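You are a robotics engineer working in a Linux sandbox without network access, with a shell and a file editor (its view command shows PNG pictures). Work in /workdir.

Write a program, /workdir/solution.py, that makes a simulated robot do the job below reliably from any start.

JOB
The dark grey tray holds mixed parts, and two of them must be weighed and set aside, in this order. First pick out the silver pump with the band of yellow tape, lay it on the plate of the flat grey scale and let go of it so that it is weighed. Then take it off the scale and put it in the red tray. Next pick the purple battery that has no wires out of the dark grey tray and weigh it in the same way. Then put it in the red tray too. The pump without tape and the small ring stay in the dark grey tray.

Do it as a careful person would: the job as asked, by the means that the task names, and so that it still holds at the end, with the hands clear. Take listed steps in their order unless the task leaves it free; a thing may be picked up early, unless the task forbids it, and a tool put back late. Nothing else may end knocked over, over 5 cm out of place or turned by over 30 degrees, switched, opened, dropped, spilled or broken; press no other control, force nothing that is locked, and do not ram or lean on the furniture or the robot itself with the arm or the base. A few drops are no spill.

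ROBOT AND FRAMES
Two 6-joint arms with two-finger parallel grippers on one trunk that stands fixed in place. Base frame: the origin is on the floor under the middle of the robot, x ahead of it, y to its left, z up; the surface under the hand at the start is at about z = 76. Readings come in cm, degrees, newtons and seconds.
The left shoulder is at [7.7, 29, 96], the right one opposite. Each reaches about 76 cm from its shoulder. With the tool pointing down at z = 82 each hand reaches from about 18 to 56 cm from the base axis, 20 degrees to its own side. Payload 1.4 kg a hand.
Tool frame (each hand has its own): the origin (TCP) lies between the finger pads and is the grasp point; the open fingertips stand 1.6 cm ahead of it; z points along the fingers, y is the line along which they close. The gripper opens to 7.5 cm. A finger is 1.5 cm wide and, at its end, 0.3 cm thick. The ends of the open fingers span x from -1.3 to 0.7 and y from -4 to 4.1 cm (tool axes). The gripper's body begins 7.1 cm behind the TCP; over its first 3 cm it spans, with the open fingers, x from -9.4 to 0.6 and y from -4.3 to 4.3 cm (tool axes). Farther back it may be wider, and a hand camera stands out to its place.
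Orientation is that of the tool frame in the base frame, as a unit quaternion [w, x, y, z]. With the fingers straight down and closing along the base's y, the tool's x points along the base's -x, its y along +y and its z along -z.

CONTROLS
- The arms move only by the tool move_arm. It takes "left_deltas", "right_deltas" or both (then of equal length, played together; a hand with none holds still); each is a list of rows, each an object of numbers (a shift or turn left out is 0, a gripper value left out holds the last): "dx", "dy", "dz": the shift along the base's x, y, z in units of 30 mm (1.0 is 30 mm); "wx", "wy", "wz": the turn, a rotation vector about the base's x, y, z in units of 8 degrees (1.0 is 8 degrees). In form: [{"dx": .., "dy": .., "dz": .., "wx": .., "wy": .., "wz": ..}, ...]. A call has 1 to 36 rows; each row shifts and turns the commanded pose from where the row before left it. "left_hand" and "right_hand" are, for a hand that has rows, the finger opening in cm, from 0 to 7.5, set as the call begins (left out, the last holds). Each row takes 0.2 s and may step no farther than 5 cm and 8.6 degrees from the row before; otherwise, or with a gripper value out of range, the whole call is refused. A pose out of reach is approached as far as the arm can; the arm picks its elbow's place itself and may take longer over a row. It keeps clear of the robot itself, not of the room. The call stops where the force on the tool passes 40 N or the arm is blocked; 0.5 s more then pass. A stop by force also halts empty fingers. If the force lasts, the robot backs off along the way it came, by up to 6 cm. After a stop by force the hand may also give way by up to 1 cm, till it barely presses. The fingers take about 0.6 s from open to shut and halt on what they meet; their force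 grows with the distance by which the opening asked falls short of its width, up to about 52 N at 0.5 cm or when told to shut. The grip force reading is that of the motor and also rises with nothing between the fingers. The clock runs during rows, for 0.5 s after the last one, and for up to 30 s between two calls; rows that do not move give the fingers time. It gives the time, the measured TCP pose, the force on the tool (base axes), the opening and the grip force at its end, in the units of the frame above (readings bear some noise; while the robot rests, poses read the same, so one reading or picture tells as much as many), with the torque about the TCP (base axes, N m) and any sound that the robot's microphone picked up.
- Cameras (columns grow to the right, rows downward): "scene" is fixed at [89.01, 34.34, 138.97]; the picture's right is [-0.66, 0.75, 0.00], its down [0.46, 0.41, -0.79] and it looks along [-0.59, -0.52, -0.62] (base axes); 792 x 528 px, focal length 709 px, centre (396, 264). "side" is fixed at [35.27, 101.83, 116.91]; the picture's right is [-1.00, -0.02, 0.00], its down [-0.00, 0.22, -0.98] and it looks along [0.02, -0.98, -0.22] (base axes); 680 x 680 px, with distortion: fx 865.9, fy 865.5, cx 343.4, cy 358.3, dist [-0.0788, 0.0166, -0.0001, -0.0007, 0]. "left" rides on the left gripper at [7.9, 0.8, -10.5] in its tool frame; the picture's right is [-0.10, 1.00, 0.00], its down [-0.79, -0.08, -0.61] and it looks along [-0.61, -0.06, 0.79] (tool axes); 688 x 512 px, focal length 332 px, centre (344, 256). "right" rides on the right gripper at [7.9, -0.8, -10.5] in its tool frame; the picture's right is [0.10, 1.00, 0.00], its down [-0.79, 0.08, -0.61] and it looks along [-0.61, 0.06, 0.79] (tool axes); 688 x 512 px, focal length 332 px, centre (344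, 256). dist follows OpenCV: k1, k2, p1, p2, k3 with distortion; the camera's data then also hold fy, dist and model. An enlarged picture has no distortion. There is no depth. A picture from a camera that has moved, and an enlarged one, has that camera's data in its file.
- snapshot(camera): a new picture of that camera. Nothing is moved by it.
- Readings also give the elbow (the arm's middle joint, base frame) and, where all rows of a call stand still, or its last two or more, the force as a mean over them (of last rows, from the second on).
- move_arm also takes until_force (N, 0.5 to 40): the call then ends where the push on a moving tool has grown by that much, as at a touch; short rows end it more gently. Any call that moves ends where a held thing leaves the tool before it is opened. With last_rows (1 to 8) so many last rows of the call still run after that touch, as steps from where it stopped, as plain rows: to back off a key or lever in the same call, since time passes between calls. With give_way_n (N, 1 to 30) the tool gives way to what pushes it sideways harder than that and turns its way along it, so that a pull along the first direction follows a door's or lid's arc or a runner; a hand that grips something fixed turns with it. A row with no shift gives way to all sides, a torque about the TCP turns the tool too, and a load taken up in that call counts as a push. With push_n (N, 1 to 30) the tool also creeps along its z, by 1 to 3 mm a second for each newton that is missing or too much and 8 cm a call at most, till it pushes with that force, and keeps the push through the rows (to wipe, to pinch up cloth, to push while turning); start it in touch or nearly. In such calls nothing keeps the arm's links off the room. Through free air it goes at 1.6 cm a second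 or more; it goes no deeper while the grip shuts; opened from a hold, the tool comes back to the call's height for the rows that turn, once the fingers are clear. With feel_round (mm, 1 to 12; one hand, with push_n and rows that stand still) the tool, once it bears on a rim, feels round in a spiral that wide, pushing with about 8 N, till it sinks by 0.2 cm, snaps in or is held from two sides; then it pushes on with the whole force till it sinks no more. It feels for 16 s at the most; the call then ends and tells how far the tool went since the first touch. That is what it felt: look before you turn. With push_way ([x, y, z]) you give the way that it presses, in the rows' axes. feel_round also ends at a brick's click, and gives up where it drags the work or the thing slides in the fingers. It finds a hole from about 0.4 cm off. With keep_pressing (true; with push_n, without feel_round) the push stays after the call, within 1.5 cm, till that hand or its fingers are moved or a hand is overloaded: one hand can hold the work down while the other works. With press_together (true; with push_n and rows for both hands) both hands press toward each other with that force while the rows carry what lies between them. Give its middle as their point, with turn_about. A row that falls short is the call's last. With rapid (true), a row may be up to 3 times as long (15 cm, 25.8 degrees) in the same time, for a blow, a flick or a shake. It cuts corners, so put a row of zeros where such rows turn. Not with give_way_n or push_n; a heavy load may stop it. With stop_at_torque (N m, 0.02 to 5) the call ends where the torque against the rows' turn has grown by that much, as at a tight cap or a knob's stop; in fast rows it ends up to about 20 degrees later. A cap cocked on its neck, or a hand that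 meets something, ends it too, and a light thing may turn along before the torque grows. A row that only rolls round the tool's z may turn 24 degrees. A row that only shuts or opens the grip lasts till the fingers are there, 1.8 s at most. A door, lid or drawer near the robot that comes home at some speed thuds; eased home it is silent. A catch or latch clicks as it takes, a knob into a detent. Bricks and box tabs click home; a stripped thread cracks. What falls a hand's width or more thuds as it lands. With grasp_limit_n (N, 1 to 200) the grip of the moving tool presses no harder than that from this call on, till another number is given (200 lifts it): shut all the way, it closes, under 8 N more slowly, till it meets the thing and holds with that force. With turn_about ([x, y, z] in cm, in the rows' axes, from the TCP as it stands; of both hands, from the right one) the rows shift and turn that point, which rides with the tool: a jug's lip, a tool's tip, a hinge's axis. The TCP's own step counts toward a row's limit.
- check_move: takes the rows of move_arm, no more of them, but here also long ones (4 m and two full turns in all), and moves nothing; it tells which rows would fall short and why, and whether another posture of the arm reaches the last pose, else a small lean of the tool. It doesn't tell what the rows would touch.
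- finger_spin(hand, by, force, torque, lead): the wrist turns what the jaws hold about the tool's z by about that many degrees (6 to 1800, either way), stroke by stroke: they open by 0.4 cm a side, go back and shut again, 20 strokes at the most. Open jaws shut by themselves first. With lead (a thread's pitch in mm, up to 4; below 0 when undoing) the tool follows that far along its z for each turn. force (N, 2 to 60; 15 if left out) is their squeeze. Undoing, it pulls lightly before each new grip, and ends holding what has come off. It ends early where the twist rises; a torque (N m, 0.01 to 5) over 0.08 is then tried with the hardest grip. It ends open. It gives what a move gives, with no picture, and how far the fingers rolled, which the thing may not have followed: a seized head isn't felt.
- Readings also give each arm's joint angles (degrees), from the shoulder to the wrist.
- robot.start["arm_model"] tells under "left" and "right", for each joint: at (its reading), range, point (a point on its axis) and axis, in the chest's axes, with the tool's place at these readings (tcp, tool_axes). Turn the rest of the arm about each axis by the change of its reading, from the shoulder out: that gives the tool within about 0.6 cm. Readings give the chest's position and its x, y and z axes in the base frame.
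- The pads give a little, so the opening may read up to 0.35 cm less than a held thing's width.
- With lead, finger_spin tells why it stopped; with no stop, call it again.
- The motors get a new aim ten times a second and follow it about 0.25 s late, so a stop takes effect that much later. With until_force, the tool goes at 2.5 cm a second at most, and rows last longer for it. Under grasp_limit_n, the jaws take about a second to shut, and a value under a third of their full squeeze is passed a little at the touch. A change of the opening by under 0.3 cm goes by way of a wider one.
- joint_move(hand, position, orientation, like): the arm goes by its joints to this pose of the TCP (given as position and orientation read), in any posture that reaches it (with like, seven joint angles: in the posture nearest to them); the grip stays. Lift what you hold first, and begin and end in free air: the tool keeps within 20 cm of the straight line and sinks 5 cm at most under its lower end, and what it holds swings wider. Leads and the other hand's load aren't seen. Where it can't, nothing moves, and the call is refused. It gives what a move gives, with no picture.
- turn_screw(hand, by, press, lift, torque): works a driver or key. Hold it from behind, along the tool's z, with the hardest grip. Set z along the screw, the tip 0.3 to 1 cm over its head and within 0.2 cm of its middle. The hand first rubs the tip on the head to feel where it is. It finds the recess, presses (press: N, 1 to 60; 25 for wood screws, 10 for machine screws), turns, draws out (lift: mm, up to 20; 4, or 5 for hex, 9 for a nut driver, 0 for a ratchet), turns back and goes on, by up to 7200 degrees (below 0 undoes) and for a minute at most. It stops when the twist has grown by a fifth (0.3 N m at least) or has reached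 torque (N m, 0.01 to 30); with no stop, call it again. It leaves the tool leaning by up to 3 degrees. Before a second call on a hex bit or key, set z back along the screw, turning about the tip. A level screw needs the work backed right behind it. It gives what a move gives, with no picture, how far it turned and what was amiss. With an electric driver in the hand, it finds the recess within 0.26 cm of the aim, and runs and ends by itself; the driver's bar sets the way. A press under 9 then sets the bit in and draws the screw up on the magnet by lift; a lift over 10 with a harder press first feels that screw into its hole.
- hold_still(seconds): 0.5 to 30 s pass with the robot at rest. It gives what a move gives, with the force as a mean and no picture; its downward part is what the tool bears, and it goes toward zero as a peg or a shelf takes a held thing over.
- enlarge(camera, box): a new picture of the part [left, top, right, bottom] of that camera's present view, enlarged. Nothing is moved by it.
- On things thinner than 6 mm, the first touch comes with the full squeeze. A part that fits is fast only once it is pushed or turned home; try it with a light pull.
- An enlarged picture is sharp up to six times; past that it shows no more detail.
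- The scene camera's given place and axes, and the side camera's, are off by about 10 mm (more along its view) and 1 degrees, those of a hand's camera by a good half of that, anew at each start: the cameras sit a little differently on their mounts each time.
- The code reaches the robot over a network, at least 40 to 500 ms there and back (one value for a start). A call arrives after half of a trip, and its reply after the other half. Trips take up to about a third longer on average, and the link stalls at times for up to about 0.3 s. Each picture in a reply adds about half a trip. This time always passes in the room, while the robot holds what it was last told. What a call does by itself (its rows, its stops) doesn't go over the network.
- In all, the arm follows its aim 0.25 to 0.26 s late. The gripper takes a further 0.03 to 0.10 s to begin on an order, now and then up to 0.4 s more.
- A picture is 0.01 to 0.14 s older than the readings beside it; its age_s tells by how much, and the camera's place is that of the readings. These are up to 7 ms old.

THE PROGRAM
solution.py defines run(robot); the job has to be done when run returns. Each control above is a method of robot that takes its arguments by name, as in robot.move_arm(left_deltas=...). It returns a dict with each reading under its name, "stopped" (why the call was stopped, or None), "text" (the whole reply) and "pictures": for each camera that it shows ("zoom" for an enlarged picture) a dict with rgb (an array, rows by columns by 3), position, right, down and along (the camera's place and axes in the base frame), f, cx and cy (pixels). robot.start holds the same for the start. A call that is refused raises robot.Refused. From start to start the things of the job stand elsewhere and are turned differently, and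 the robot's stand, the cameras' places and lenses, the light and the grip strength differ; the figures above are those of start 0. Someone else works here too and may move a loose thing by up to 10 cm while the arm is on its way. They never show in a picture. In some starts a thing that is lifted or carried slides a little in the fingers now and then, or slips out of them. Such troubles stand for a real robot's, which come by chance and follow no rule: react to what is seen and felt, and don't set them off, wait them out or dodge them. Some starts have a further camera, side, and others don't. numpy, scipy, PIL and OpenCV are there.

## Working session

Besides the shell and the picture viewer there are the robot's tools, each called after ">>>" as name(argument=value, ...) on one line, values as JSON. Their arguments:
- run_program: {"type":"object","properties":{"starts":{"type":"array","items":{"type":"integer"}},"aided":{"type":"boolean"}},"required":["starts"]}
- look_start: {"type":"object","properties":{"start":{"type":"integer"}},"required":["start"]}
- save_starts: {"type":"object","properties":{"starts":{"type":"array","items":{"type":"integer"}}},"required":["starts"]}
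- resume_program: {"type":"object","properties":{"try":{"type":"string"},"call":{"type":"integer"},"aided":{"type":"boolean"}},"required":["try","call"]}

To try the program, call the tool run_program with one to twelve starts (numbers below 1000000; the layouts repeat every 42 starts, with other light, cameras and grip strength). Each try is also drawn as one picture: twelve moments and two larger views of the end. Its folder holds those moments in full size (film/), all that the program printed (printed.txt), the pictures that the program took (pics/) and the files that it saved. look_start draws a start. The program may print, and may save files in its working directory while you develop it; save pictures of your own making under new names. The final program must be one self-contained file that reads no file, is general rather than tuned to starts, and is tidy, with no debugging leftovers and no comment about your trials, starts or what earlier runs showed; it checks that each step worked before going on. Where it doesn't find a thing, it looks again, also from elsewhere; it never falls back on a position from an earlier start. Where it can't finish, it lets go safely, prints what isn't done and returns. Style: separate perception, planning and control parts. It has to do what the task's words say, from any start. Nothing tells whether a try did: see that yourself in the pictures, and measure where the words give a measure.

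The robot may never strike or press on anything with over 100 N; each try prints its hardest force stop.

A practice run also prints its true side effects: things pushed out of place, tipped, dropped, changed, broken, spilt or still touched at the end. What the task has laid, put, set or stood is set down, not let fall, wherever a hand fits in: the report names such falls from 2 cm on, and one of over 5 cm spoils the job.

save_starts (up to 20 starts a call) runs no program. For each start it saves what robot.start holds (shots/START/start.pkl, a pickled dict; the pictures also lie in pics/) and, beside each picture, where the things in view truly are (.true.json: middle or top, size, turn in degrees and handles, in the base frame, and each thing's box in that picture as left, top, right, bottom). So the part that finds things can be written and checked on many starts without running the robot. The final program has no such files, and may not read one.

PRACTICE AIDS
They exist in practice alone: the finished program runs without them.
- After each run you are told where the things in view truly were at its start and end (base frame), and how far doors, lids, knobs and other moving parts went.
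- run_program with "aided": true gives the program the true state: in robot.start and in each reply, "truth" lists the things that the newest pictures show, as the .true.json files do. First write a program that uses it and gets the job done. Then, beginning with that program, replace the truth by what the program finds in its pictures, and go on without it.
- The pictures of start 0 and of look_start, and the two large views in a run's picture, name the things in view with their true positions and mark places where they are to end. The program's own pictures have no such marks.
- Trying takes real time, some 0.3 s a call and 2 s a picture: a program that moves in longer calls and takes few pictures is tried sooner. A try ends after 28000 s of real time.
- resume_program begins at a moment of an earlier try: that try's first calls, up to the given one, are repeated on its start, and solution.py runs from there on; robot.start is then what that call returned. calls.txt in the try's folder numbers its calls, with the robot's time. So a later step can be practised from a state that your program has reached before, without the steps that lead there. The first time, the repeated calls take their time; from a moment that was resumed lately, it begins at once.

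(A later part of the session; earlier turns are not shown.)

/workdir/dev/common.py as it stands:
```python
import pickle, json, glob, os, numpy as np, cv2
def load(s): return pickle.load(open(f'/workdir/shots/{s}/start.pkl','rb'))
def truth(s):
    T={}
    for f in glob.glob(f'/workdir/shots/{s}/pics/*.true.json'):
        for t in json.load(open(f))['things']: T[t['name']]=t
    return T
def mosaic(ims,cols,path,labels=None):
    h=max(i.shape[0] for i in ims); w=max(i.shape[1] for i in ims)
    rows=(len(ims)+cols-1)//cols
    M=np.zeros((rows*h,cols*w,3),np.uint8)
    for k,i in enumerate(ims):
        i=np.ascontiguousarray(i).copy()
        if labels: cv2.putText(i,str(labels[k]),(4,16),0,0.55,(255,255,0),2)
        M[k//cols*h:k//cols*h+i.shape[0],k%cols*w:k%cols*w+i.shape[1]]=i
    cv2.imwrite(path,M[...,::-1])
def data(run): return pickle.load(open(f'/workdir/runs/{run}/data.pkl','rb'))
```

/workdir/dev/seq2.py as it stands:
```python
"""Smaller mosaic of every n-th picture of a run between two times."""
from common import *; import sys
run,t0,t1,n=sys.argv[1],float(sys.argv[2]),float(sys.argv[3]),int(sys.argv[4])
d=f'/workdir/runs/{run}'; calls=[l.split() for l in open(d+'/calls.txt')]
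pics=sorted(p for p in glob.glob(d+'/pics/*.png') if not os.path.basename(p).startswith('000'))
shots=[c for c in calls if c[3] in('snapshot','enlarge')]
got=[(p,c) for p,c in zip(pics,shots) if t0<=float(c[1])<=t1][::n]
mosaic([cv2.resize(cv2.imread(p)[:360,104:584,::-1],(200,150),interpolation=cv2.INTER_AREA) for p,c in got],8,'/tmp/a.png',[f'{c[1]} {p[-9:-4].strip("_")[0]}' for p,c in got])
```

View /tmp/a1.png

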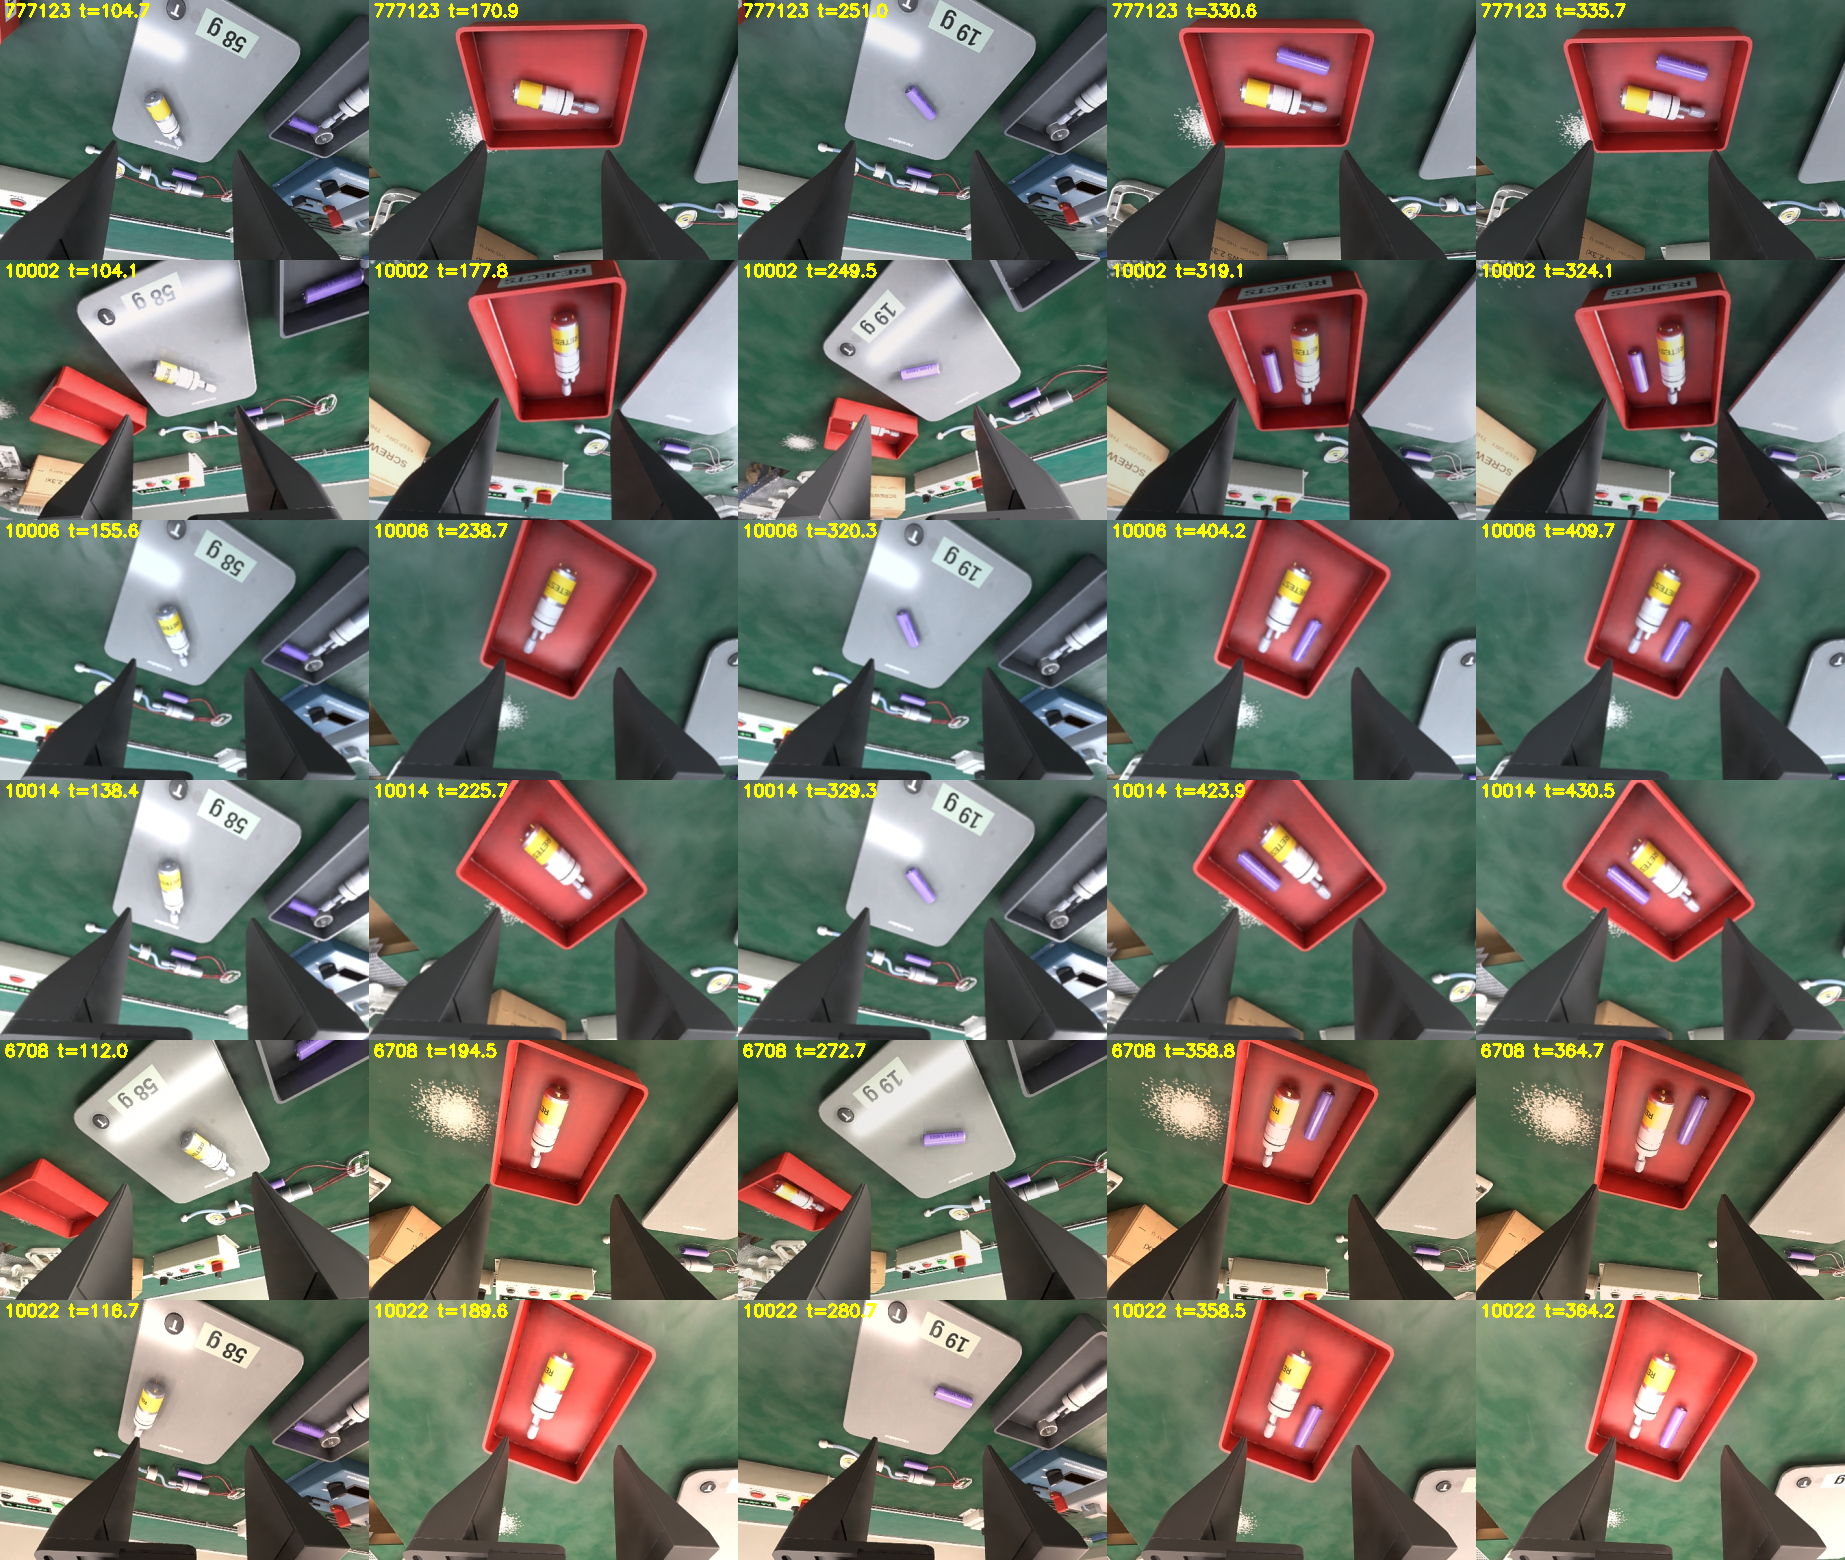

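View /tmp/a2.png

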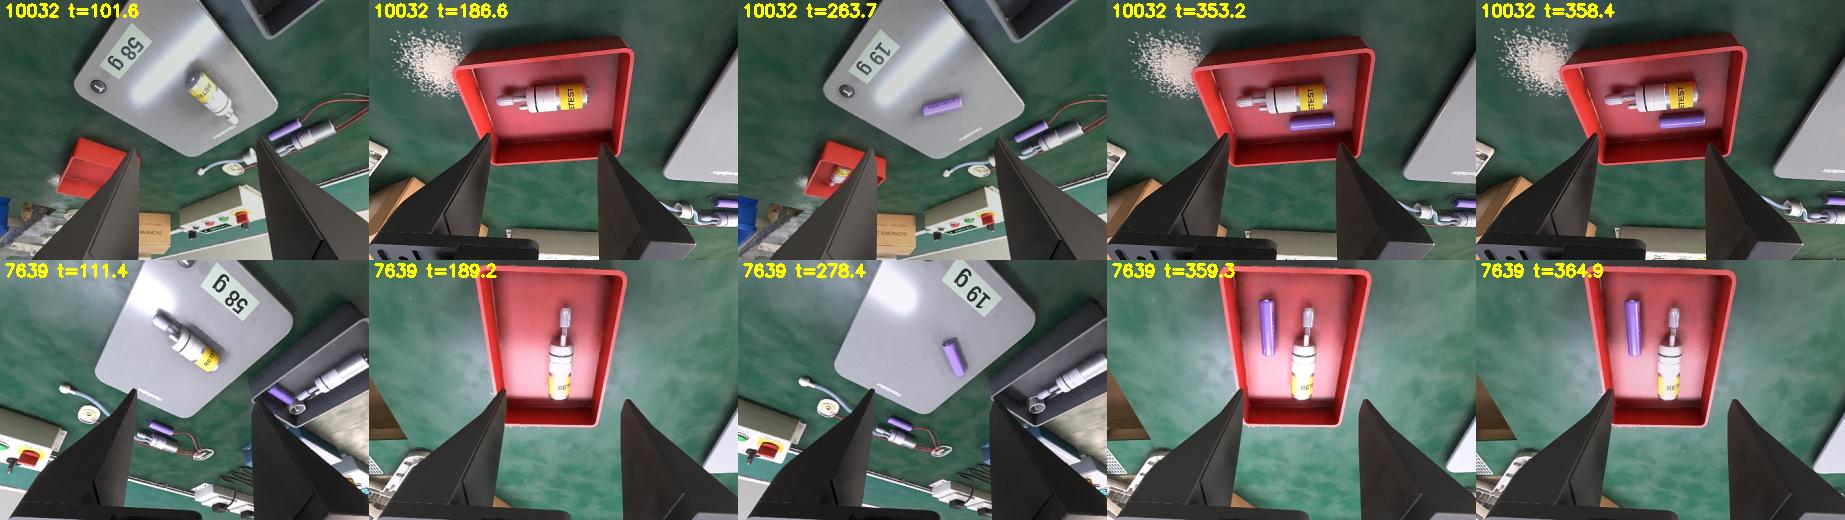

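```bash
cd /workdir/dev; python3 seq2.py 053_start6708 20 60 1; cp /tmp/a.png /tmp/b1.png; python3 seq2.py 053_start10006 235 275 1; cp /tmp/a.png /tmp/b2.png;  python3 seq2.py 053_start7639 187 225 1; cp /tmp/a.png /tmp/b3.png; python3 -c "
import cv2,numpy as np
a=[cv2.imread(f'/tmp/b{i}.png') for i in (1,2,3)]
cv2.imwrite('/tmp/b.png',np.vstack(a))"
```

```text
(no output)
```

View /tmp/b.png

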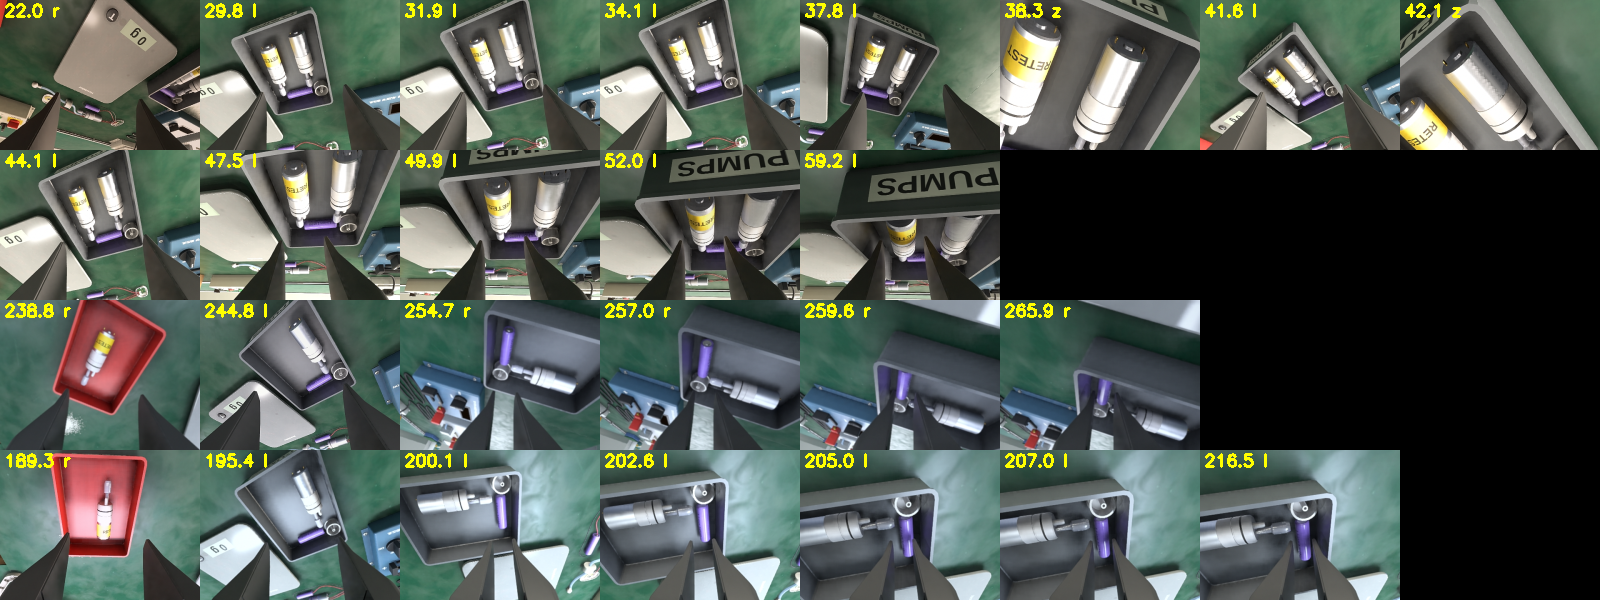

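```bash
cd /workdir/dev; python3 seq2.py 053_start6708 105 150 1; cp /tmp/a.png /tmp/b1.png; python3 seq2.py 053_start10006 315 360 1; cp /tmp/a.png /tmp/b2.png;  python3 seq2.py 053_start7639 273 315 1; cp /tmp/a.png /tmp/b3.png; python3 -c "
import cv2,numpy as np
a=[cv2.imread(f'/tmp/b{i}.png') for i in (1,2,3)]
cv2.imwrite('/tmp/b.png',np.vstack(a))"
```

```text
(no output)
```

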